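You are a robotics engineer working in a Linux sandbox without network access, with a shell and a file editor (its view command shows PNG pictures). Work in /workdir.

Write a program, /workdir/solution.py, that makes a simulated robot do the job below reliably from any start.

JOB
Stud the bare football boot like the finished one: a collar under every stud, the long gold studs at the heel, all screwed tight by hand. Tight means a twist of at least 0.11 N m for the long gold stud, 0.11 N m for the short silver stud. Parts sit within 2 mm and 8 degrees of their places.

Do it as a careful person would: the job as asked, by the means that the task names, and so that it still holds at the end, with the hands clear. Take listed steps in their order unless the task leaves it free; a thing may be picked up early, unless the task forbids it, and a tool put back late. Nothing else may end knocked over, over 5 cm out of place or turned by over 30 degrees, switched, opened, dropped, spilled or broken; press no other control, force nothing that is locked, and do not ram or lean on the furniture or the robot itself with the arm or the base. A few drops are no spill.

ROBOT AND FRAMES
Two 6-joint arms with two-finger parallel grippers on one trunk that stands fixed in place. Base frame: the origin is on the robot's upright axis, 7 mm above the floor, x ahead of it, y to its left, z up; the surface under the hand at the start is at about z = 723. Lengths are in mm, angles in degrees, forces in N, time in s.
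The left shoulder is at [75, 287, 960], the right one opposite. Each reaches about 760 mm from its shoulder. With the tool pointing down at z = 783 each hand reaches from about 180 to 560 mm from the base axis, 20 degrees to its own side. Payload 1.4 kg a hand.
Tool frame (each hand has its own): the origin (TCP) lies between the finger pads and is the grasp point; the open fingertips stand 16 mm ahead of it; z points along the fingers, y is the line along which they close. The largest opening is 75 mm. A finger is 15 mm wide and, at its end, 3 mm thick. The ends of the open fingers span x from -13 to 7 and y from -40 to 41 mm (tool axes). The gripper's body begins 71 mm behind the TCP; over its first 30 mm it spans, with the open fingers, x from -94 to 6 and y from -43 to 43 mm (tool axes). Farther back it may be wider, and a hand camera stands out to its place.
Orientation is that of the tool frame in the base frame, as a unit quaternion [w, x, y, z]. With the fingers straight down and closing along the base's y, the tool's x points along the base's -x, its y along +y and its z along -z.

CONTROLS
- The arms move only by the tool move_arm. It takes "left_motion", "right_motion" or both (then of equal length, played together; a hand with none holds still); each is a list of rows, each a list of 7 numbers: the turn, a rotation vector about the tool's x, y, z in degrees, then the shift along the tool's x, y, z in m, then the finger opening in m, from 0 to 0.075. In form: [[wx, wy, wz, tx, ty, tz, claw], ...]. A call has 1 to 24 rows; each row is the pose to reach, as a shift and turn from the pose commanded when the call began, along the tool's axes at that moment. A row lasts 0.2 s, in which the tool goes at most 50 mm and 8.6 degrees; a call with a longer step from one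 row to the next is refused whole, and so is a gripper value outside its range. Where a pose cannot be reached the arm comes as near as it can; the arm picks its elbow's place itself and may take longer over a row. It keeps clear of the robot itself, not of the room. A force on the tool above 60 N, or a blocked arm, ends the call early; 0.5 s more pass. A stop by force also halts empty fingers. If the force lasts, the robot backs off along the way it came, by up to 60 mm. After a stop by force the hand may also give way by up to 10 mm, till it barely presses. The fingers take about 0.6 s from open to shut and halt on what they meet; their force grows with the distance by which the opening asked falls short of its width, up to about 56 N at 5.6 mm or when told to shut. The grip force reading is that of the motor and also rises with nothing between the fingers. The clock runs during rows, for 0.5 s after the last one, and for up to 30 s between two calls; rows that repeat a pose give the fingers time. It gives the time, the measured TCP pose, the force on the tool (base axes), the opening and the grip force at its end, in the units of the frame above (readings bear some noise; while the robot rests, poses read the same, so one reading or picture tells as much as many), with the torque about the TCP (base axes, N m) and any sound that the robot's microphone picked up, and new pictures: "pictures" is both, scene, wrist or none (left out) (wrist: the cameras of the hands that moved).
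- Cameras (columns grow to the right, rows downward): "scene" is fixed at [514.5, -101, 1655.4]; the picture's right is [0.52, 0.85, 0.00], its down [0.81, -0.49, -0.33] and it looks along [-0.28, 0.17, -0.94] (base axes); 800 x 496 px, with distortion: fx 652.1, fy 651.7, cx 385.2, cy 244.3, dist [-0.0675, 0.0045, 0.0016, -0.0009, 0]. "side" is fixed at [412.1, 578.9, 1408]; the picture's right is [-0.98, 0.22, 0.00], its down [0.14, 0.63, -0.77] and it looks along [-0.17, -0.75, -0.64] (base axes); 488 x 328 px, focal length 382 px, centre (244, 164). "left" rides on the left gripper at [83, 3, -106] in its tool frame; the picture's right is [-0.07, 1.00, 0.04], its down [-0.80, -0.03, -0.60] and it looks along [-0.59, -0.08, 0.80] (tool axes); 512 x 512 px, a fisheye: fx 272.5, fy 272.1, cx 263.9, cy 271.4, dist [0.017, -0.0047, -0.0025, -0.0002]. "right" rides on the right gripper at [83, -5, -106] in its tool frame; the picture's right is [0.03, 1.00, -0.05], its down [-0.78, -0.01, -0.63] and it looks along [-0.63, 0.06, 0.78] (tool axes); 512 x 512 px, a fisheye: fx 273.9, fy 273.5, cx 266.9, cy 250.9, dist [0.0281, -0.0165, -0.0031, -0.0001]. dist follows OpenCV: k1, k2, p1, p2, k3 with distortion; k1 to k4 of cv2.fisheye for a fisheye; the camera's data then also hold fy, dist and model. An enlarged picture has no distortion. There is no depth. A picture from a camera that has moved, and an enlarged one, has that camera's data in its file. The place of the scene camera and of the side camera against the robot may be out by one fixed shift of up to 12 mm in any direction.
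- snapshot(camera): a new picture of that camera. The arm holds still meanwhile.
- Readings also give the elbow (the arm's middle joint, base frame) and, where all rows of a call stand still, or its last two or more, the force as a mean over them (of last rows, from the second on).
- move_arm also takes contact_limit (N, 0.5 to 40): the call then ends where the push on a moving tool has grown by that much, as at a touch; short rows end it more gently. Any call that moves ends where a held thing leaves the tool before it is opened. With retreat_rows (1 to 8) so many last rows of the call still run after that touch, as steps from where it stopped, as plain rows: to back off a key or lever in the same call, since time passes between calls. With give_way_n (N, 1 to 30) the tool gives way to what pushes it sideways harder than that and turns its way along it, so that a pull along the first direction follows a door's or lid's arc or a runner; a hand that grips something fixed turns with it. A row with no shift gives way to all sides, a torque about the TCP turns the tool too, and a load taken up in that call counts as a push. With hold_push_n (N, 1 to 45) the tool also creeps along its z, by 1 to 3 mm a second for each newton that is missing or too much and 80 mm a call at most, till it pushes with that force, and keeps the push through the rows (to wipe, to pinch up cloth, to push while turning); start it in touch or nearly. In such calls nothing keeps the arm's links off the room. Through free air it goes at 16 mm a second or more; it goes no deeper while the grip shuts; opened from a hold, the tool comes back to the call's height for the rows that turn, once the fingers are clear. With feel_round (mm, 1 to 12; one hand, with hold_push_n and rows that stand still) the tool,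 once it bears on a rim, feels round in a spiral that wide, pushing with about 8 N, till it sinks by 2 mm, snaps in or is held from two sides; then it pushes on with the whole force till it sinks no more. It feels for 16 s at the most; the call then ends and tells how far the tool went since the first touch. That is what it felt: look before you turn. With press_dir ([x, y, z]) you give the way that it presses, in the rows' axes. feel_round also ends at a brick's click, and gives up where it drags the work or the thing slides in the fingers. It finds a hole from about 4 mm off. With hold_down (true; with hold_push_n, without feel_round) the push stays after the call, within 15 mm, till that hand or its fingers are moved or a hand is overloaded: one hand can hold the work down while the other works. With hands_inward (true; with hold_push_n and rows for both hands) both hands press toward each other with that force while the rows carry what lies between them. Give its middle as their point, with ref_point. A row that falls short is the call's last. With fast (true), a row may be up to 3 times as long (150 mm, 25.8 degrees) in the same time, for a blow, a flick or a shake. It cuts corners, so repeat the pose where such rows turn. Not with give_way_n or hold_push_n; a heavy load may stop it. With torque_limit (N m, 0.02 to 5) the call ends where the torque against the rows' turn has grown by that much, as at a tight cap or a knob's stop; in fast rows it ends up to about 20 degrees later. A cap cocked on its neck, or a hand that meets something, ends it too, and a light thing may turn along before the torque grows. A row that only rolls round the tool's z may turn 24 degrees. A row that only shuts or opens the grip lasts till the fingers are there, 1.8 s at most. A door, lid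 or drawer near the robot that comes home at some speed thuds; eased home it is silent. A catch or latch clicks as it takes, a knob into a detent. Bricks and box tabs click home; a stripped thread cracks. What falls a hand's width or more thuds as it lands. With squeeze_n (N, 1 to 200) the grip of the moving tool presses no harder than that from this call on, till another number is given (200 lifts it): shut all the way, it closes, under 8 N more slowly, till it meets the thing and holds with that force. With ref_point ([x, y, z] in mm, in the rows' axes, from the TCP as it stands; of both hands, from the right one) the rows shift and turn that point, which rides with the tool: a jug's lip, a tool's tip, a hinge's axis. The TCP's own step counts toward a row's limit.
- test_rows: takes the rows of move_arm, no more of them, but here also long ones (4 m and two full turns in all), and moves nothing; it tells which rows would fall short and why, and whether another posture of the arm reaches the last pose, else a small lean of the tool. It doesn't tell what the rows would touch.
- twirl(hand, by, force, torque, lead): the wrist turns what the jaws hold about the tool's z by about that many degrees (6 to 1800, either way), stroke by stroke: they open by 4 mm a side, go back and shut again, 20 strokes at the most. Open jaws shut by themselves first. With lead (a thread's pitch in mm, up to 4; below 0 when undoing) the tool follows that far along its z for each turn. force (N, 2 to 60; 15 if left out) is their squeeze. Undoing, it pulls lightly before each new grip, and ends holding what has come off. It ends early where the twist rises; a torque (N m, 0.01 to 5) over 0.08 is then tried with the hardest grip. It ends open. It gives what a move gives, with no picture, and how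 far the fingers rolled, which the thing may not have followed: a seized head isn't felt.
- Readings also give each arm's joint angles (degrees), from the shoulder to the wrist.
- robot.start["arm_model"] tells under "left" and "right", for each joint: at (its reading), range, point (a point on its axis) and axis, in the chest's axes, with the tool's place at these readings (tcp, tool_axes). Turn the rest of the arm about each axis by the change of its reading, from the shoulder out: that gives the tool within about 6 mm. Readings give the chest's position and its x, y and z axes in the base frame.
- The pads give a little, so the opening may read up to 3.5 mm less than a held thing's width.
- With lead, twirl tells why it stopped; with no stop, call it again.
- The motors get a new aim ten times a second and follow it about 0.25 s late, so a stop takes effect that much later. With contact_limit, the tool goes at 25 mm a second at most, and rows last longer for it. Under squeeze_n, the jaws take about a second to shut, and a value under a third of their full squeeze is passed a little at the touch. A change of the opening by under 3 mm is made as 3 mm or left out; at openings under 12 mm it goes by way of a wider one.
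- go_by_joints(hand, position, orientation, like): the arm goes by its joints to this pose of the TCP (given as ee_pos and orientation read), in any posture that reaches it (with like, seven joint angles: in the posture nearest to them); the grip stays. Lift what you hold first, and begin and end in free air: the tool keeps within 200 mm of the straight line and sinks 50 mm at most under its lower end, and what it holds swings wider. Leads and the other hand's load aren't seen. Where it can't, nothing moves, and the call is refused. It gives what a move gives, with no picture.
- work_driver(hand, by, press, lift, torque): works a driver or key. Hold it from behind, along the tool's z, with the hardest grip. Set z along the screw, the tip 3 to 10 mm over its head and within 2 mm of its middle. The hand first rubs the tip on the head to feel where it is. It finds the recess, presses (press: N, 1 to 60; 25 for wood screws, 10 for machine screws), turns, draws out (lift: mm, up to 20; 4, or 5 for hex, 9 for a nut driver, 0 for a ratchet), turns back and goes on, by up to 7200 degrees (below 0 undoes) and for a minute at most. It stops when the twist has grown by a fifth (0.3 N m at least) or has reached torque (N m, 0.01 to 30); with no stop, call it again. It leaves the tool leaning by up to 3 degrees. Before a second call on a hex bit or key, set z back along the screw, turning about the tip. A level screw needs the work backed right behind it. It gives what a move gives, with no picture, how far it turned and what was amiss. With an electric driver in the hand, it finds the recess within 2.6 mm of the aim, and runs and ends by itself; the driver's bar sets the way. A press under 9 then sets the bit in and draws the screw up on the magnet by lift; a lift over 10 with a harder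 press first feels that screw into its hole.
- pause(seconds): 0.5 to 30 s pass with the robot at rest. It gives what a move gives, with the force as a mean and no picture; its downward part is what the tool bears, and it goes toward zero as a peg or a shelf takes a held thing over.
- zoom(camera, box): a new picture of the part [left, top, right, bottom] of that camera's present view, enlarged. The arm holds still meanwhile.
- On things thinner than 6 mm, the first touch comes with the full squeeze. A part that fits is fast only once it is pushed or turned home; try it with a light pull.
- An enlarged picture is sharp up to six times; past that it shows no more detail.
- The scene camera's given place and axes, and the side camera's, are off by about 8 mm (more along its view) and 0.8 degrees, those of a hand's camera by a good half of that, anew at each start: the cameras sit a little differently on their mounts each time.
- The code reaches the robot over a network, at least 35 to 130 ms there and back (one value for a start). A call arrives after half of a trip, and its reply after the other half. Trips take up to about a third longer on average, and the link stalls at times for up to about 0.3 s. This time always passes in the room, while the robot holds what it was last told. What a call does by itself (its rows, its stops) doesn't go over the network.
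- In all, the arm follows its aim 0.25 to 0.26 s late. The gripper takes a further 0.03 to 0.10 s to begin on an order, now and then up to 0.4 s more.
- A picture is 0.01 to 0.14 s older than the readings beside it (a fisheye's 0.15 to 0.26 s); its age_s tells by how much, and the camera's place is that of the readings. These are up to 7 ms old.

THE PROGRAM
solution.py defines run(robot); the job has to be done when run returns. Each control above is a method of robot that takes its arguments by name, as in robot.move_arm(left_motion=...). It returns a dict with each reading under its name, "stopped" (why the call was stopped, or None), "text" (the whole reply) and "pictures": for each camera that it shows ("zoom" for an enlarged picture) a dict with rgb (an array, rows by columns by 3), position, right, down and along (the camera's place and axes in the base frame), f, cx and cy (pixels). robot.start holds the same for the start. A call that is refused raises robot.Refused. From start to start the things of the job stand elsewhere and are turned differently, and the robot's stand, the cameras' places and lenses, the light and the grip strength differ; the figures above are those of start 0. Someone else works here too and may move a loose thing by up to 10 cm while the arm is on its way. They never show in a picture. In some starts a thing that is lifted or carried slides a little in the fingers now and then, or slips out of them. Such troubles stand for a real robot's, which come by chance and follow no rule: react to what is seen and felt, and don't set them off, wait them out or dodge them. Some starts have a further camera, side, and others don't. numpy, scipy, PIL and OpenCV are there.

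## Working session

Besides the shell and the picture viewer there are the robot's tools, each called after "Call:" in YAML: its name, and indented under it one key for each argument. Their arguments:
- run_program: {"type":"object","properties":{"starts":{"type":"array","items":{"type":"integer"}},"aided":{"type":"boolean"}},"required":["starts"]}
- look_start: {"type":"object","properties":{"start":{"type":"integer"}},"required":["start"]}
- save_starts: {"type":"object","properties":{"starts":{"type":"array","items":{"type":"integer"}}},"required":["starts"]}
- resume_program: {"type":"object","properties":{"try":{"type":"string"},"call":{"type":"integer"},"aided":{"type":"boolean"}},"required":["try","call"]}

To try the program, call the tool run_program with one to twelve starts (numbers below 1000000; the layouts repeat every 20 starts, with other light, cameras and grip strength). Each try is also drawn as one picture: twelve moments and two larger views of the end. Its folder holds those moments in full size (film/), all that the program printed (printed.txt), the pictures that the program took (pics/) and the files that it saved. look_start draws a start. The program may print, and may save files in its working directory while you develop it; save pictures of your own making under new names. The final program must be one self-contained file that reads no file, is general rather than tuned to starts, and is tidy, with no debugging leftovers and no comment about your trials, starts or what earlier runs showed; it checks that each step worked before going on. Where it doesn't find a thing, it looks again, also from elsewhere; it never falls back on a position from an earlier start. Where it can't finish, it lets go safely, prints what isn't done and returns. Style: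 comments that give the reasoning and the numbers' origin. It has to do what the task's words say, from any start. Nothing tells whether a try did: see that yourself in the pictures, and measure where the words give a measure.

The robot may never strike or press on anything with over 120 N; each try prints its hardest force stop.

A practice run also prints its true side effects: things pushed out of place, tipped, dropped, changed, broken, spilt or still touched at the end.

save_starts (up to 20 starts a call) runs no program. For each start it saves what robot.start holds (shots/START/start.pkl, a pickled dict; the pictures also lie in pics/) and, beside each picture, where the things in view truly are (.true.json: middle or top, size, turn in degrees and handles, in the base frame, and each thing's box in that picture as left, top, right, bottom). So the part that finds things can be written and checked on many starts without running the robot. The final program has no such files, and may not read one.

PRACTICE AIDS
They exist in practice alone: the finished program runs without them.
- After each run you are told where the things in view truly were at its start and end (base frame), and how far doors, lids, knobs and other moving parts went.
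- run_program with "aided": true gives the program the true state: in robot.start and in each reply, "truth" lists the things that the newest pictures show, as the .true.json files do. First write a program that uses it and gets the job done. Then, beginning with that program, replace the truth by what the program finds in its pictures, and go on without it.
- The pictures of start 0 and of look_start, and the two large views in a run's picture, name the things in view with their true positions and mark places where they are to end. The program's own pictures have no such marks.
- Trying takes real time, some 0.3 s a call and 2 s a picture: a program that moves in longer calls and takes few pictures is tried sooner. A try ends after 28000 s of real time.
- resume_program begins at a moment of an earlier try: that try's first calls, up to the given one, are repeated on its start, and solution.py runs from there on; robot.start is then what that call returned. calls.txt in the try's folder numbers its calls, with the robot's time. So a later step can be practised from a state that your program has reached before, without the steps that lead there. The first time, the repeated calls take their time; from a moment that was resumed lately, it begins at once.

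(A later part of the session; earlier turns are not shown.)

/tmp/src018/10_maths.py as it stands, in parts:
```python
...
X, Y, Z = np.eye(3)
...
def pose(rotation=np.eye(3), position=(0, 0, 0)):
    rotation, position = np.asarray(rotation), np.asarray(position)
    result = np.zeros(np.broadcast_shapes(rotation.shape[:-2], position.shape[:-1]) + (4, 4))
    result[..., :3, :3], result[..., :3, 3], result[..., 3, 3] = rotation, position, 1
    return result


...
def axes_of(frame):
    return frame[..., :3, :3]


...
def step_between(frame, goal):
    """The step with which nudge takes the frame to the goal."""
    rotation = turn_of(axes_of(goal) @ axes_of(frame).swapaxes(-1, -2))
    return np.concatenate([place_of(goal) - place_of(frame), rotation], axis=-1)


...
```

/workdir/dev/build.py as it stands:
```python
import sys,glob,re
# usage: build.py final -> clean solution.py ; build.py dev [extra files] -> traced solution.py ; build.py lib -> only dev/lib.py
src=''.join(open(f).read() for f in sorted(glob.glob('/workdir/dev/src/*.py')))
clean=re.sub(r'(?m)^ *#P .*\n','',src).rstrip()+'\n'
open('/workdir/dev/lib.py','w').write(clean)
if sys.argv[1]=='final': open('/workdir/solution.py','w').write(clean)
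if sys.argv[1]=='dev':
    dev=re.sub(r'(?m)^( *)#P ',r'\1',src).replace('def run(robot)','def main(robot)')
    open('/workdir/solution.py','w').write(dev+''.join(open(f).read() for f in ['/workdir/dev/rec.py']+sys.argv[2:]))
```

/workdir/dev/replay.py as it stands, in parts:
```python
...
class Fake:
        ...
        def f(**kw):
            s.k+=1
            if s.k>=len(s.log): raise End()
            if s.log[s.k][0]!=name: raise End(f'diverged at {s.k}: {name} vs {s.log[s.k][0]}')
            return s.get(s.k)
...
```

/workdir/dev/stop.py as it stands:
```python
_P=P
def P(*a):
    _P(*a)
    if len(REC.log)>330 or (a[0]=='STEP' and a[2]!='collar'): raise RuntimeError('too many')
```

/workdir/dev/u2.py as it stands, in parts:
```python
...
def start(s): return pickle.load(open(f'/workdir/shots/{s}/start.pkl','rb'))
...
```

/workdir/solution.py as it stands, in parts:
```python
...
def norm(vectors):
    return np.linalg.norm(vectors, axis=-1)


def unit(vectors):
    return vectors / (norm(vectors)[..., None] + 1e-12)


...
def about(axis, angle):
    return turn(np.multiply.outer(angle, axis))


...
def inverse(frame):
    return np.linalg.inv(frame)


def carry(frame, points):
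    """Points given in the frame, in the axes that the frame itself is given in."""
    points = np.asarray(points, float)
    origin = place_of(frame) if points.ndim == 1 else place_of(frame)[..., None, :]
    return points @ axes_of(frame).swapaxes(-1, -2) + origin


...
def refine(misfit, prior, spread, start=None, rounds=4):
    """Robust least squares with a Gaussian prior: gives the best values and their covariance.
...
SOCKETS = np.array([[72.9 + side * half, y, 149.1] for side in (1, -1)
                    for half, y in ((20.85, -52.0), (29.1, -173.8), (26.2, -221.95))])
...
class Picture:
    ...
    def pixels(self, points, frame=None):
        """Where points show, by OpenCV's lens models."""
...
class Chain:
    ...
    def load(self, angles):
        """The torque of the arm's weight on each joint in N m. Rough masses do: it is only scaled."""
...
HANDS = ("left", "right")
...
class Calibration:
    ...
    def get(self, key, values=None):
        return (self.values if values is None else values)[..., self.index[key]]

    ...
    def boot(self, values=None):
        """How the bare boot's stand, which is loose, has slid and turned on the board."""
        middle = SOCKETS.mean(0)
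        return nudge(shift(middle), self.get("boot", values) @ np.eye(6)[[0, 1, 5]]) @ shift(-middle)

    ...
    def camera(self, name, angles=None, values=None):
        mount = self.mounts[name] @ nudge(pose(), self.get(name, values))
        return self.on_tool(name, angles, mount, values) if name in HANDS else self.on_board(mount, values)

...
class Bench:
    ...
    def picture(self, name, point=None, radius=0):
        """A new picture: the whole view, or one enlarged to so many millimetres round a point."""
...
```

Call:
run_program:
  starts: [32,34,35]
  aided: true

```text
start 32: the program ran to its end; ended at 390 s after 339 calls; force stops 0; side effects: fb collar3 is still touched; picture: runs/020_start32/film.png
truly, at the start (base frame, mm): stud collar middle [380.0, 282.0, 750.0], turned -81.0 degrees; stud collar middle [388.0, 229.0, 750.0], turned -81.0 degrees; stud collar middle [397.0, 176.0, 750.0], turned -81.0 degrees; stud collar middle [433.0, 290.0, 750.0], turned -81.0 degrees; stud collar middle [441.0, 237.0, 750.0], turned -81.0 degrees; stud collar middle [449.0, 185.0, 750.0], turned -81.0 degrees; long gold stud middle [394.0, 92.0, 746.0], turned -6.0 degrees; long gold stud middle [425.0, -105.0, 746.0], turned 90.0 degrees; short silver stud middle [355.0, 36.0, 738.0], turned 10.0 degrees; short silver stud middle [418.0, 17.0, 751.0], turned 173.0 degrees; short silver stud middle [488.0, 15.0, 746.0], turned -50.0 degrees; short silver stud middle [506.0, -135.0, 746.0], turned -126.0 degrees; finished football boot middle [549.0, 347.0, 828.0], turned -81.0 degrees; boot work board middle [502.0, 178.0, 742.0], turned -81.0 degrees; bare football boot middle [597.0, 46.0, 818.0], turned -81.0 degrees
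truly, at the end (base frame, mm): stud collar middle [380.0, 282.0, 750.0], turned -81.0 degrees; stud collar middle [388.0, 229.0, 750.0], turned -81.0 degrees; stud collar middle [602.0, 142.0, 895.0], turned -67.0 degrees; stud collar middle [558.0, 136.0, 903.0], turned -84.0 degrees; stud collar middle [441.0, 237.0, 750.0], turned -81.0 degrees; stud collar middle [449.0, 185.0, 750.0], turned -81.0 degrees; long gold stud middle [394.0, 92.0, 746.0], turned -6.0 degrees; long gold stud middle [425.0, -105.0, 746.0], turned 90.0 degrees; short silver stud middle [355.0, 36.0, 738.0], turned 10.0 degrees; short silver stud middle [418.0, 17.0, 751.0], turned 173.0 degrees; short silver stud middle [488.0, 15.0, 746.0], turned -50.0 degrees; short silver stud middle [506.0, -136.0, 746.0], turned -126.0 degrees; bare football boot middle [597.0, 46.0, 818.0], turned -81.0 degrees; boot work board middle [502.0, 178.0, 742.0], turned -81.0 degrees; finished football boot middle [549.0, 347.0, 828.0], turned -81.0 degrees
^^^^^^^^^^^^^^^^
RuntimeError: too many

start 34: the program ran to its end; ended at 437 s after 340 calls; force stops 0; side effects: none; picture: runs/020_start34/film.png
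truly, at the start (base frame, mm): stud collar middle [316.0, 128.0, 740.0], turned -91.0 degrees; stud collar middle [315.0, 77.0, 740.0], turned -91.0 degrees; stud collar middle [314.0, 25.0, 740.0], turned -91.0 degrees; stud collar middle [367.0, 128.0, 740.0], turned -91.0 degrees; stud collar middle [367.0, 76.0, 740.0], turned -91.0 degrees; stud collar middle [366.0, 24.0, 740.0], turned -91.0 degrees; long gold stud middle [370.0, -88.0, 736.0], turned -84.0 degrees; long gold stud middle [319.0, -341.0, 728.0], turned 154.0 degrees; short silver stud middle [381.0, -14.0, 736.0], turned -51.0 degrees; short silver stud middle [333.0, -132.0, 744.0], turned -91.0 degrees; short silver stud middle [364.0, -158.0, 736.0], turned -7.0 degrees; short silver stud middle [365.0, -330.0, 728.0], turned 33.0 degrees; finished football boot middle [488.0, 163.0, 816.0], turned -91.0 degrees; bare football boot middle [484.0, -133.0, 805.0], turned -91.0 degrees; boot work board middle [415.0, 9.0, 732.0], turned -91.0 degrees
truly, at the end (base frame, mm): stud collar middle [316.0, 128.0, 740.0], turned -91.0 degrees; stud collar middle [315.0, 77.0, 740.0], turned -91.0 degrees; stud collar middle [314.0, 25.0, 740.0], turned -91.0 degrees; stud collar middle [367.0, 128.0, 740.0], turned -91.0 degrees; stud collar middle [315.0, -364.0, 726.0], turned -85.0 degrees; stud collar middle [505.0, -42.0, 880.0], turned -133.0 degrees; long gold stud middle [370.0, -88.0, 736.0], turned -84.0 degrees; long gold stud middle [320.0, -342.0, 728.0], turned 157.0 degrees; short silver stud middle [381.0, -14.0, 736.0], turned -51.0 degrees; short silver stud middle [333.0, -132.0, 744.0], turned -91.0 degrees; short silver stud middle [364.0, -158.0, 736.0], turned -7.0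 degrees; short silver stud middle [365.0, -330.0, 728.0], turned 33.0 degrees; finished football boot middle [488.0, 163.0, 816.0], turned -91.0 degrees
near heel: a collar does not go over its bush
near heel: the board or the boot is not where it was
near heel: a collar is no longer where it was seen
near heel: a collar is no longer where it was seen
^^^^^^^^^^^^^^^^
RuntimeError: too many

start 35: the program ran to its end; ended at 385 s after 330 calls; force stops 0; side effects: fb collar4 is still touched; picture: runs/020_start35/film.png
truly, at the start (base frame, mm): stud collar middle [370.0, 193.0, 745.0], turned -94.0 degrees; stud collar middle [367.0, 141.0, 745.0], turned -94.0 degrees; stud collar middle [364.0, 88.0, 745.0], turned -94.0 degrees; stud collar middle [423.0, 190.0, 745.0], turned -94.0 degrees; stud collar middle [420.0, 137.0, 745.0], turned -94.0 degrees; stud collar middle [416.0, 84.0, 745.0], turned -94.0 degrees; long gold stud middle [333.0, -23.0, 741.0], turned 145.0 degrees; long gold stud middle [402.0, -163.0, 741.0], turned -32.0 degrees; short silver stud middle [292.0, 43.0, 732.0], turned -128.0 degrees; short silver stud middle [345.0, -86.0, 741.0], turned 1.0 degrees; short silver stud middle [372.0, -118.0, 749.0], turned 35.0 degrees; short silver stud middle [334.0, -189.0, 741.0], turned -83.0 degrees; finished football boot middle [548.0, 220.0, 822.0], turned -94.0 degrees; bare football boot middle [528.0, -82.0, 811.0], turned -94.0 degrees; boot work board middle [466.0, 67.0, 737.0], turned -94.0 degrees
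truly, at the end (base frame, mm): stud collar middle [370.0, 193.0, 745.0], turned -94.0 degrees; stud collar middle [514.0, 12.0, 888.0], turned -118.0 degrees; stud collar middle [364.0, 88.0, 745.0], turned -94.0 degrees; stud collar middle [423.0, 190.0, 745.0], turned -94.0 degrees; stud collar middle [555.0, -111.0, 896.0], turned -123.0 degrees; stud collar middle [555.0, 10.0, 888.0], turned -107.0 degrees; long gold stud middle [333.0, -23.0, 741.0], turned 145.0 degrees; long gold stud middle [402.0, -163.0, 741.0], turned -32.0 degrees; short silver stud middle [292.0, 43.0, 732.0], turned -128.0 degrees; short silver stud middle [345.0, -86.0, 741.0], turned 1.0 degrees; short silver stud middle [372.0, -118.0, 749.0], turned 35.0 degrees; short silver stud middle [334.0, -189.0, 741.0], turned -83.0 degrees; bare football boot middle [528.0, -82.0, 811.0], turned -94.0 degrees; boot work board middle [466.0, 67.0, 737.0], turned -94.0 degrees; finished football boot middle [548.0, 220.0, 822.0], turned -94.0 degrees
near heel: the fingers did not get down to their place
far middle: a collar does not go over its bush
^^^^^^^^^^^^^^^^
RuntimeError: too many
```

```bash
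cd /workdir; for d in runs/020*; do cp -n solution.py $d/; done; cat > dev/tt.py <<'EOF'
# aided runs: true offset of the held collar from its socket at each 'off' line that is followed by 'down'
from u2 import *
import re
num=lambda s:[float(x) for x in re.findall(r'-?\d+\.?\d*(?:e[-+]?\d+)?',s)]
for d in sorted(glob.glob(f'/workdir/runs/{sys.argv[1]}*')):
    log=pickle.load(open(d+'/log.pkl','rb'));print(d[-11:]);L=[l for l in open(d+'/trace.txt') if l[0]=='['];last={}
    if len(sys.argv)>2: print([t for t in log[0][2]['truth'] if 'collar' in t['name'] or 'bare' in t['name']][-2:])
    sc=[t for t in log[0][2]['truth'] if 'board' in t['name']][0]['size'][0]/620
    for a,b in zip(L,L[1:]):
        w=a.split();k=int(w[0][1:-1])
        if w[1]=='bring': s=int(w[2]);nm=w[3]
        if w[1]=='off' and b.split()[1]=='down':
            T=log[k-1][2]['truth']+log[k][2]['truth'];boot=[t for t in T if 'bare' in t['name']][0]
            R=about(Z,boot['yaw']+90);so=np.array(boot['centre'])+R@((SOCKETS[s]-[72.9,-145.5,0])*sc)
            c=max([t for t in T if nm in t['name']],key=lambda t:-norm((np.array(t['centre'])-so)[:2]))
            eye=np.array(log[k][2]['pictures']['zoom']['position']);ah=unit((so-eye)*[1,1,0]);A=np.c_[ah,np.cross(Z,ah),Z]
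            print(k,s,'true',((np.array(c['centre'])-so)@A)[:2],'abs',c['centre'],'tilt',c.get('tilt'),'est',np.array(num(a)[1:3]),'down',np.array(num(b)[1:]))
EOF
dev/py dev/tt.py 020_start32 1 | cut -c1-900;  dev/py dev/tt.py 020_start3[45]
```

```text
020_start32
[{'name': 'stud collar', 'centre': [449.0, 185.0, 750.0], 'size': [18.0, 18.0, 9.0], 'yaw': -81.0, 'tilt': 0, 'foot_top_z': [746.0, 755.0]}, {'name': 'bare football boot', 'centre': [597.0, 46.0, 818.0], 'size': [256.0, 107.0, 155.0], 'yaw': -81.0, 'tilt': 0, 'foot_top_z': [740.0, 895.0]}]
119 0 true [-0.04  0.39] abs [603.0, 142.0, 903.0] tilt 1 est [ 0.03 -0.02] down [ 0.08  0.85 -4.29]
229 3 true [-2.67 -0.76] abs [559.0, 135.0, 902.0] tilt 28 est [-0.23 -0.27] down [ 0.44 -0.7  -1.33]
289 3 true [-1.97  0.36] abs [560.0, 136.0, 903.0] tilt 27 est [-0.24 -0.07] down [ 0.33  0.02 -1.4 ]
020_start34
148 0 true [0.68 1.44] abs [506.0, -41.0, 889.0] tilt 1 est [ 0.11 -0.06] down [-0.43  0.05 -4.38]
197 3 true [0.17 0.92] abs [465.0, -41.0, 889.0] tilt 1 est [-0.1  0. ] down [ 0.85  0.45 -0.81]
207 3 true [1.55 1.24] abs [466.0, -40.0, 889.0] tilt 1 est [0.13 0.05] down [ 1.83  0.86 -0.77]
215 3 true [0.17 0.92] abs [465.0, -41.0, 890.0] tilt 1 est [0.23 0.08] down [0.63 0.4  0.35]
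229 3 true [1.56 1.23] abs [466.0, -40.0, 889.0] tilt 2 est [-0.13  0.05] down [ 2.48  0.91 -0.99]
239 3 true [-1.23  0.56] abs [464.0, -42.0, 889.0] tilt 0 est [-0.    0.08] down [-0.    1.33  0.12]
020_start35
73 0 true [0.66 0.85] abs [555.0, 10.0, 897.0] tilt 1 est [0.28 0.  ] down [ 0.11 -0.09 -2.87]
167 3 true [0.23 0.05] abs [514.0, 12.0, 896.0] tilt 2 est [ 0.08 -0.15] down [ 0.56 -0.37 -4.09]
213 1 true [ 0.16 -0.13] abs [555.0, -112.0, 896.0] tilt 2 est [ 0.12 -0.35] down [ 0.17 -0.33 -0.35]
220 1 true [1.52 0.26] abs [556.0, -111.0, 898.0] tilt 1 est [0.01 0.17] down [ 1.11 -0.42 -0.43]
262 1 true [-0.22  1.23] abs [554.0, -111.0, 896.0] tilt 2 est [0.01 0.36] down [ 0.07  0.56 -0.34]
274 1 true [ 2.41 -0.13] abs [557.0, -111.0, 896.0] tilt 1 est [-0.28 -0.02] down [-0.23 -0.5  -0.55]
301 1 true [-0.72  0.32] abs [554.0, -112.0, 897.0] tilt 2 est [-0.31  0.21] down [ 0.67  0.58 -0.44]
```

```bash
cd /workdir; dev/tr 020_start32 125 232 "look" | cut -c1-110; dev/tr 020_start34 30 150 "look|found|view" | cut -c1-110
```

```text
[128] examine collar 38.20 [.29 -.07 -.19] [. . 1.] [.01 -. 1.]
[132] settle 1 [1.35 -.22 -.02 .23 -.07 -.19]
[140] settle 5 [.15 -.3 .55 .28 -.6 -.34]
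[145] settle 4 [-1.62 -.13 -.9 -.13 -.14 .14]
[146] closed 16.48 19.70 [1.42 -.56 .88 .16 .17 -.2]
[147] bring 3 collar hold 41.81 run 13 corner [1.39 . 5.88]
[150] held [26.95 23.08 22.48] [1.37 -.15 .06 .28 .51] gap 16.48
[150] off [-2.91 .39 36.38]
[153] held [24.45 21.38 20.66] [-.12 .05 -.03 .33 -.07] gap 16.48
[153] off [2.98 .73 6.75]
[160] settle 7 [.17 .15 .63 1.82 -.36 -2.18]
[162] held [21.45 18.66 17.81] [.33 -.01 .03 .21 -.33] gap 16.48
[162] off [-.06 -.74 3.19]
[176] settle 13 [.18 -.14 .95 .82 -.07 -1.22]
[178] held [21.4 18.66 18.19] [.3 -.1 -.05 .05 .02] gap 16.48
[178] off [.22 .42 3.07]
[192] settle 13 [.01 -.15 .28 2.08 -.09 -2.48]
[194] held [21.05 21.51 17.89] [2.13 -.11 -.46 2.46 28.25] gap 16.48
[194] off [-.21 -1. 2.99]
[198] held [23.3 19.81 19.34] [-.34 -.05 -.02 .01 -.22] gap 16.48
[198] off [1.22 4. 2.52]
[212] settle 13 [-.09 -.47 .05 6. -.52 -2.33]
[214] held [27.15 23.08 21.76] [-.11 .05 .05 -.23 -.05] gap 16.48
[214] off [-.14 -1.44 3.78]
[217] held [27.3 23.21 21.76] [-.01 -.03 -.02 -.05 .03] gap 16.48
[217] off [.36 .67 5.81]
[224] settle 7 [-.11 .01 -.42 1.86 -.05 -.]
[226] held [27.3 23.21 21.76] [.1 -.01 -. .02 .03] gap 16.48
[226] off [-.27 -1. 4.45]
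[227] settle 1 [-.15 .13 .95 .89 -.08 .4]
[229] held [25.65 21.8 20.49] [-.25 .02 .01 -.05 -.18] gap 16.48
[229] off [-.23 -.27 2.94]
[230] down [.44 -.7 -1.33]
[32] SURVEY right 7 scale 97.37 board [405.73 5.03 731.74 .01 .36 -1.47] eye [-1.13 -1.85 -4.41 -.03 .45 .07] 
[92] grasp right collar [-51.72 14.36 9.48] cost .08 gap 33 yaw 50.00 tilt 42.00 True
[95] examine collar 13.80 [-2.15 -3.93 -.44] [.01 -. 1.] [-.15 .99 -.06]
[95] grasp right collar [-53.87 10.43 9.03] cost 16.53 gap 33 yaw 98.93 tilt -18.00 True
[98] examine collar 41.30 [2.43 3.95 -3.7] [-.15 .99 -.06] [-. -. -1.]
[98] grasp right collar [-51.44 14.38 5.34] cost 101.25 gap 33 yaw 60.00 tilt 42.00 False
[101] examine collar 38.70 [-.66 -1. 3.98] [-. -. -1.] [.01 .02 1.]
[105] settle 1 [.05 -.07 -1.21 -.22 .22 -.17]
[114] settle 6 [-.37 -.14 .66 -.54 -.1 .28]
[117] settle 3 [.69 -.11 -.19 -.35 -.26 -.62]
[118] closed 16.02 20.00 [.28 -1.02 .15 -.13 .32 .46]
[120] bring 0 collar hold 43.00 run 15 corner [-.78 . 5.13]
[123] held [24.5 21.42 20.1] [1.49 .05 -.16 .09 -.73] gap 15.82
[123] off [-2.22 -2.87 35.25]
[126] held [24.15 21.42 7.01] [.32 -. -.02 -.09 -.09] gap 15.82
[126] off [-.29 .74 4.68]
[137] settle 11 [-.18 -.13 -.32 .68 -.08 -.84]
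[139] held [24.85 21.72 7.44] [.23 -.01 -.03 .07 -.02] gap 15.82
[139] off [.51 .06 4.21]
[143] settle 4 [.13 -.02 .33 .07 -.29 -.34]
[145] held [23.5 19.72 -.64] [-.13 .02 .03 -.13 -.] gap 15.82
[145] off [-.51 .67 3.6]
[146] settle 1 [-.01 .08 .35 .8 -.09 -1.04]
[148] held [24. 21. 6.42] [-.06 .01 .02 . -.02] gap 15.82
[148] off [.11 -.06 3.93]
[149] down [-.43 .05 -4.38]
```

```bash
cd /workdir && cat runs/018_start20/solution.py dev/stop.py > solution.py; dev/py dev/replay.py 020_start32 4 320 178 194 214 229; cp /tmp/m.png /tmp/m1.png; dev/py dev/replay.py 020_start34 4 320 36 95 98 101; dev/py -c "
import cv2,numpy as np
cv2.imwrite('/tmp/m.png',np.vstack([cv2.imread('/tmp/m1.png'),cv2.imread('/tmp/m.png')]))"
```

```text
(no output)
```

View /tmp/m.png

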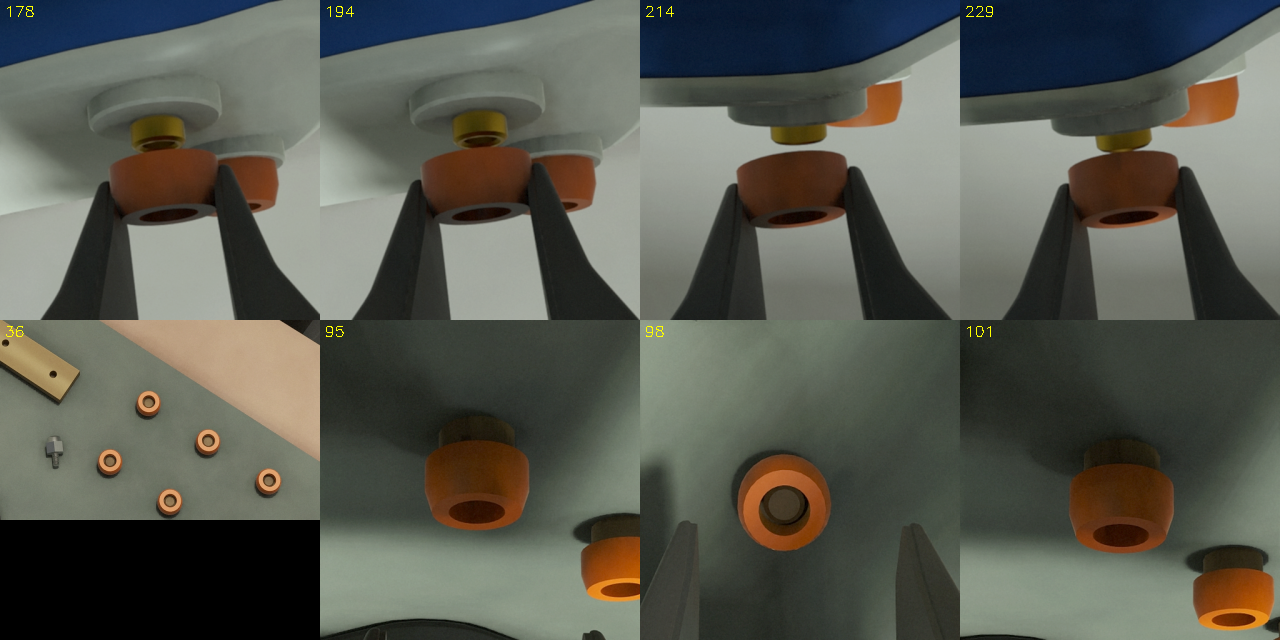

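Call:
run_program:
  starts: [32,35]
  aided: true

```text
start 32: the program ran to its end; ended at 651 s after 384 calls; force stops 0; side effects: none; picture: runs/021_start32/film.png
truly, at the start (base frame, mm): stud collar middle [380.0, 282.0, 750.0], turned -81.0 degrees; stud collar middle [388.0, 229.0, 750.0], turned -81.0 degrees; stud collar middle [397.0, 176.0, 750.0], turned -81.0 degrees; stud collar middle [433.0, 290.0, 750.0], turned -81.0 degrees; stud collar middle [441.0, 237.0, 750.0], turned -81.0 degrees; stud collar middle [449.0, 185.0, 750.0], turned -81.0 degrees; long gold stud middle [394.0, 92.0, 746.0], turned -6.0 degrees; long gold stud middle [425.0, -105.0, 746.0], turned 90.0 degrees; short silver stud middle [355.0, 36.0, 738.0], turned 10.0 degrees; short silver stud middle [418.0, 17.0, 751.0], turned 173.0 degrees; short silver stud middle [488.0, 15.0, 746.0], turned -50.0 degrees; short silver stud middle [506.0, -135.0, 746.0], turned -126.0 degrees; finished football boot middle [549.0, 347.0, 828.0], turned -81.0 degrees; boot work board middle [502.0, 178.0, 742.0], turned -81.0 degrees; bare football boot middle [597.0, 46.0, 818.0], turned -81.0 degrees
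truly, at the end (base frame, mm): stud collar middle [380.0, 282.0, 750.0], turned -81.0 degrees; stud collar middle [388.0, 229.0, 750.0], turned -81.0 degrees; stud collar middle [397.0, 176.0, 750.0], turned -81.0 degrees; stud collar middle [433.0, 290.0, 750.0], turned -81.0 degrees; stud collar middle [441.0, 237.0, 750.0], turned -81.0 degrees; stud collar middle [449.0, 185.0, 750.0], turned -81.0 degrees; long gold stud middle [394.0, 92.0, 746.0], turned -6.0 degrees; long gold stud middle [425.0, -105.0, 746.0], turned 90.0 degrees; short silver stud middle [355.0, 36.0, 738.0], turned 10.0 degrees; short silver stud middle [418.0, 17.0, 751.0], turned 173.0 degrees; short silver stud middle [488.0, 15.0, 746.0], turned -50.0 degrees; short silver stud middle [506.0, -135.0, 746.0], turned -126.0 degrees; bare football boot middle [597.0, 46.0, 818.0], turned -81.0 degrees; boot work board middle [502.0, 178.0, 742.0], turned -81.0 degrees; finished football boot middle [549.0, 347.0, 828.0], turned -81.0 degrees
far heel: the left hand's camera did not make out the board and its fingertips
far heel: the left hand's camera did not make out the board and its fingertips
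far heel: the left hand's camera did not make out the board and its fingertips
far heel: the left hand's camera did not make out the board and its fingertips
far heel: the left hand's camera did not make out the board and its fingertips
far heel: the left hand's camera did not make out the board and its fingertips
^^^^^^^^^^^^^^^^
RuntimeError: too many

start 35: the program ran to its end; ended at 527 s after 353 calls; force stops 0; side effects: none; picture: runs/021_start35/film.png
truly, at the start (base frame, mm): stud collar middle [370.0, 193.0, 745.0], turned -94.0 degrees; stud collar middle [367.0, 141.0, 745.0], turned -94.0 degrees; stud collar middle [364.0, 88.0, 745.0], turned -94.0 degrees; stud collar middle [423.0, 190.0, 745.0], turned -94.0 degrees; stud collar middle [420.0, 137.0, 745.0], turned -94.0 degrees; stud collar middle [416.0, 84.0, 745.0], turned -94.0 degrees; long gold stud middle [333.0, -23.0, 741.0], turned 145.0 degrees; long gold stud middle [402.0, -163.0, 741.0], turned -32.0 degrees; short silver stud middle [292.0, 43.0, 732.0], turned -128.0 degrees; short silver stud middle [345.0, -86.0, 741.0], turned 1.0 degrees; short silver stud middle [372.0, -118.0, 749.0], turned 35.0 degrees; short silver stud middle [334.0, -189.0, 741.0], turned -83.0 degrees; finished football boot middle [548.0, 220.0, 822.0], turned -94.0 degrees; bare football boot middle [528.0, -82.0, 811.0], turned -94.0 degrees; boot work board middle [466.0, 67.0, 737.0], turned -94.0 degrees
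truly, at the end (base frame, mm): stud collar middle [370.0, 193.0, 745.0], turned -94.0 degrees; stud collar middle [367.0, 141.0, 745.0], turned -94.0 degrees; stud collar middle [364.0, 88.0, 745.0], turned -94.0 degrees; stud collar middle [423.0, 190.0, 745.0], turned -94.0 degrees; stud collar middle [420.0, 137.0, 745.0], turned -94.0 degrees; stud collar middle [416.0, 84.0, 745.0], turned -94.0 degrees; long gold stud middle [333.0, -23.0, 741.0], turned 145.0 degrees; long gold stud middle [402.0, -163.0, 741.0], turned -32.0 degrees; short silver stud middle [292.0, 43.0, 732.0], turned -128.0 degrees; short silver stud middle [345.0, -86.0, 741.0], turned 1.0 degrees; short silver stud middle [372.0, -118.0, 749.0], turned 35.0 degrees; short silver stud middle [334.0, -189.0, 741.0], turned -83.0 degrees; boot work board middle [466.0, 67.0, 737.0], turned -94.0 degrees; finished football boot middle [548.0, 220.0, 822.0], turned -94.0 degrees; bare football boot middle [528.0, -82.0, 811.0], turned -94.0 degrees
far heel: the right hand's camera did not make out the board and its fingertips
far heel: the right hand's camera did not make out the board and its fingertips
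far heel: the right hand's camera did not make out the board and its fingertips
far heel: the right hand's camera did not make out the board and its fingertips
far heel: the right hand's camera did not make out the board and its fingertips
far heel: the right hand's camera did not make out the board and its fingertips
near heel: the right hand's camera did not make out the board and its fingertips
^^^^^^^^^^^^^^^^
RuntimeError: too many
```

```bash
cd /workdir && grep -l -E "feel_round|hold_push" dev/*.py runs/*/solution.py runs/*/calls.txt | head; cat > /tmp/x1.py <<'EOF'
np.set_printoptions(precision=2,suppress=True)
def tool(r,h='right'):
    w,*v=r[h+'_orientation'];return pose(Rotation.from_quat([*v,w]).as_matrix(),r[h+'_ee_pos'])
def run(robot):
    T=tool(robot.start);down=(-Z@axes_of(T)).tolist()
    r=robot.move_arm(right_motion=[[0]*7]*3,hold_push_n=3,feel_round=3,press_dir=down,pictures='wrist')
    print([l for l in r['text'].split('\n') if not l.startswith(('left_','right_j','right_e','right_o','chest'))],r['time']-robot.start['time'])
    print(step_between(T,tool(r)),[(t['centre'],t['tilt']) for t in r['truth'] if t['centre'][2]>800])
EOF
python3 dev/build.py lib; cat dev/src/10_maths.py /tmp/x1.py > solution.py
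```

```text
(no output)
```

Call:
resume_program:
  try: "019_start35"
  call: 111
  aided: true

```text
start 35: the program ran to its end; ended at 153 s after 1 calls; force stops 0; side effects: fb collar5 is still touched; picture: runs/022_start35/film.png
truly, at the start (base frame, mm): stud collar middle [370.0, 193.0, 745.0], turned -94.0 degrees; stud collar middle [367.0, 141.0, 745.0], turned -94.0 degrees; stud collar middle [364.0, 88.0, 745.0], turned -94.0 degrees; stud collar middle [423.0, 190.0, 745.0], turned -94.0 degrees; stud collar middle [420.0, 137.0, 745.0], turned -94.0 degrees; stud collar middle [416.0, 84.0, 745.0], turned -94.0 degrees; long gold stud middle [333.0, -23.0, 741.0], turned 145.0 degrees; long gold stud middle [402.0, -163.0, 741.0], turned -32.0 degrees; short silver stud middle [292.0, 43.0, 732.0], turned -128.0 degrees; short silver stud middle [345.0, -86.0, 741.0], turned 1.0 degrees; short silver stud middle [372.0, -118.0, 749.0], turned 35.0 degrees; short silver stud middle [334.0, -189.0, 741.0], turned -83.0 degrees; finished football boot middle [548.0, 220.0, 822.0], turned -94.0 degrees; bare football boot middle [528.0, -82.0, 811.0], turned -94.0 degrees; boot work board middle [466.0, 67.0, 737.0], turned -94.0 degrees
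truly, at the end (base frame, mm): stud collar middle [370.0, 193.0, 745.0], turned -94.0 degrees; stud collar middle [367.0, 141.0, 745.0], turned -94.0 degrees; stud collar middle [363.0, 88.0, 745.0], turned -94.0 degrees; stud collar middle [423.0, 190.0, 745.0], turned -94.0 degrees; stud collar middle [420.0, 137.0, 745.0], turned -94.0 degrees; stud collar middle [559.0, 14.0, 893.0], turned -112.0 degrees; long gold stud middle [333.0, -23.0, 741.0], turned 145.0 degrees; long gold stud middle [402.0, -163.0, 741.0], turned -32.0 degrees; short silver stud middle [292.0, 43.0, 732.0], turned -128.0 degrees; short silver stud middle [345.0, -86.0, 741.0], turned 1.0 degrees; short silver stud middle [372.0, -118.0, 749.0], turned 35.0 degrees; short silver stud middle [334.0, -189.0, 741.0], turned -83.0 degrees; bare football boot middle [528.0, -82.0, 811.0], turned -94.0 degrees; boot work board middle [466.0, 67.0, 737.0], turned -94.0 degrees; finished football boot middle [548.0, 220.0, 822.0], turned -94.0 degrees
['time: 152.9', 'right_contact_force: [7.4, 3.0, 6.4]', 'right_mean force: [3.83, 1.21, 5.47]', 'right_moment: [-0.14, -0.1, -0.07]', 'right_grip_width: 16.6', 'right_grip_force: 26.4', "right joints allow a turn about the tool's z of: [120.0, -120.0]", 'the right tool went since the first touch: [-3.3, 1.4, 0.0]'] 18.599999999999994
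[ 0.2   8.4  -2.6   2.81 -8.78 -2.69] [([559.0, 14.0, 893.0], 8), ([528.0, -82.0, 811.0], 0), ([548.0, 220.0, 822.0], 0)]
```

```bash
cd /workdir && cat > dev/lk.py <<'EOF'
# replays a run; per call: motor angles, aims, sides; per look: link angles from a free fit of the picture
from replay import *
def links(name,upto):
    d='/workdir/runs/'+name;g={};exec(compile(open(d+'/solution.py').read(),'sol','exec'),g);F=Fake(d,upto);M={};Lk={};A=g['Arm'];C=g['Calibration']
    rd,sd,lm=A.read,A.send,C.learn_marks
    def read(a,r): rd(a,r);M[F.k]=dict(hand=a.hand,motor=a.angles+a.PLAY*a.sides,sides=a.sides.copy(),aims=getattr(a,'_aims',None),gap=a.width)
    def send(a,aims): a._aims=np.array(aims);sd(a,aims);a._aims=None
    def learn_marks(c,name,angles,picture,points,pixels,errors,*r):
        if name!='scene' and picture.model=='fisheye' and c.lessons is None:
            pts=points
            if r: pts=np.where(np.c_[r[0]],carry(inverse(c.boot()),points),points)
            Lk[F.k]=dict(hand=name,angles=angles,points=pts,pixels=pixels,errors=errors,values=c.values.copy(),pic=picture)
        lm(c,name,angles,picture,points,pixels,errors,*r);g['CAL']=c
    A.read,A.send,C.learn_marks=read,send,learn_marks;g['print']=lambda *a:None
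    try: g['run'](F)
    except Exception as e: pass
    c=g['CAL'];v=c.values.copy()
    for h in HANDS: v[c.index[h,'slack']]=0
    for k,l in Lk.items():
        p=l.pop('pic');f=lambda rows:((p.pixels(l['points'],c.camera(l['hand'],rows,v))-l['pixels'])/l['errors'][:,None]).reshape(len(rows),-1)
        l['link'],S=refine(f,l['angles'],np.eye(6)*.5**2);l['sd']=np.sqrt(S.diagonal());l['chi']=np.abs(f(l['link'][None])).mean()
    pickle.dump((M,Lk),open(d+'/links.pkl','wb'))
if __name__=='__main__':
    from multiprocessing import Pool
    Pool(2).starmap(links,[(n,int(sys.argv[1])) for n in sys.argv[2:]],1)
EOF
time timeout 550 dev/py dev/lk.py 420 019_start35 020_start34 020_start32 018_start23
cat > /tmp/a9.py <<'EOF'
import pickle,numpy as np,sys,cv2
ims=[]
for n,a,b in (('020_start32',152,196),('019_start35',70,180),('020_start34',180,240)):
    M,L=pickle.load(open(f'/workdir/runs/{n}/links.pkl','rb'));row=[]
    for j in (0,4):
        im=np.full((300,640,3),255,np.uint8);ks=[k for k in M if a-2<=k<=b];m0=np.median([M[k]['motor'][j] for k in ks]);sc=250 if j==0 else 120
        pt=lambda k,v:(int((k-a+2)*630/(b-a+2)),int(150-(v-m0)*sc))
        for y in np.arange(-1.2,1.3,.2): cv2.line(im,pt(a-2,m0+y),pt(b,m0+y),(230,230,230))
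        lk=[k for k in L if a<=k<=b];mot=lambda k:M[max(x for x in M if x<=k)]['motor'][j];off=np.median([L[k]['link'][j]-mot(k) for k in lk])
        cv2.polylines(im,[np.int32([pt(k,M[k]['motor'][j]) for k in ks])],0,(0,0,0))
        for k in ks:
            if M[k]['aims'] is not None: cv2.circle(im,pt(k,M[k]['aims'][-1][j]),2,(255,150,0),-1)
        for k in lk: v=L[k]['link'][j]-off;cv2.circle(im,pt(k,v),4,(0,0,255),-1);cv2.line(im,pt(k,v-L[k]['sd'][j]),pt(k,v+L[k]['sd'][j]),(0,0,255))
        cv2.putText(im,f'{n} j{j+1}',(4,14),0,.5,(0,0,0));row.append(im)
    ims.append(np.hstack(row))
cv2.imwrite('/tmp/m.png',np.vstack(ims))
EOF
dev/py /tmp/a9.py
```

```text
real	2m30.034s
user	4m48.870s
sys	0m1.994s
```

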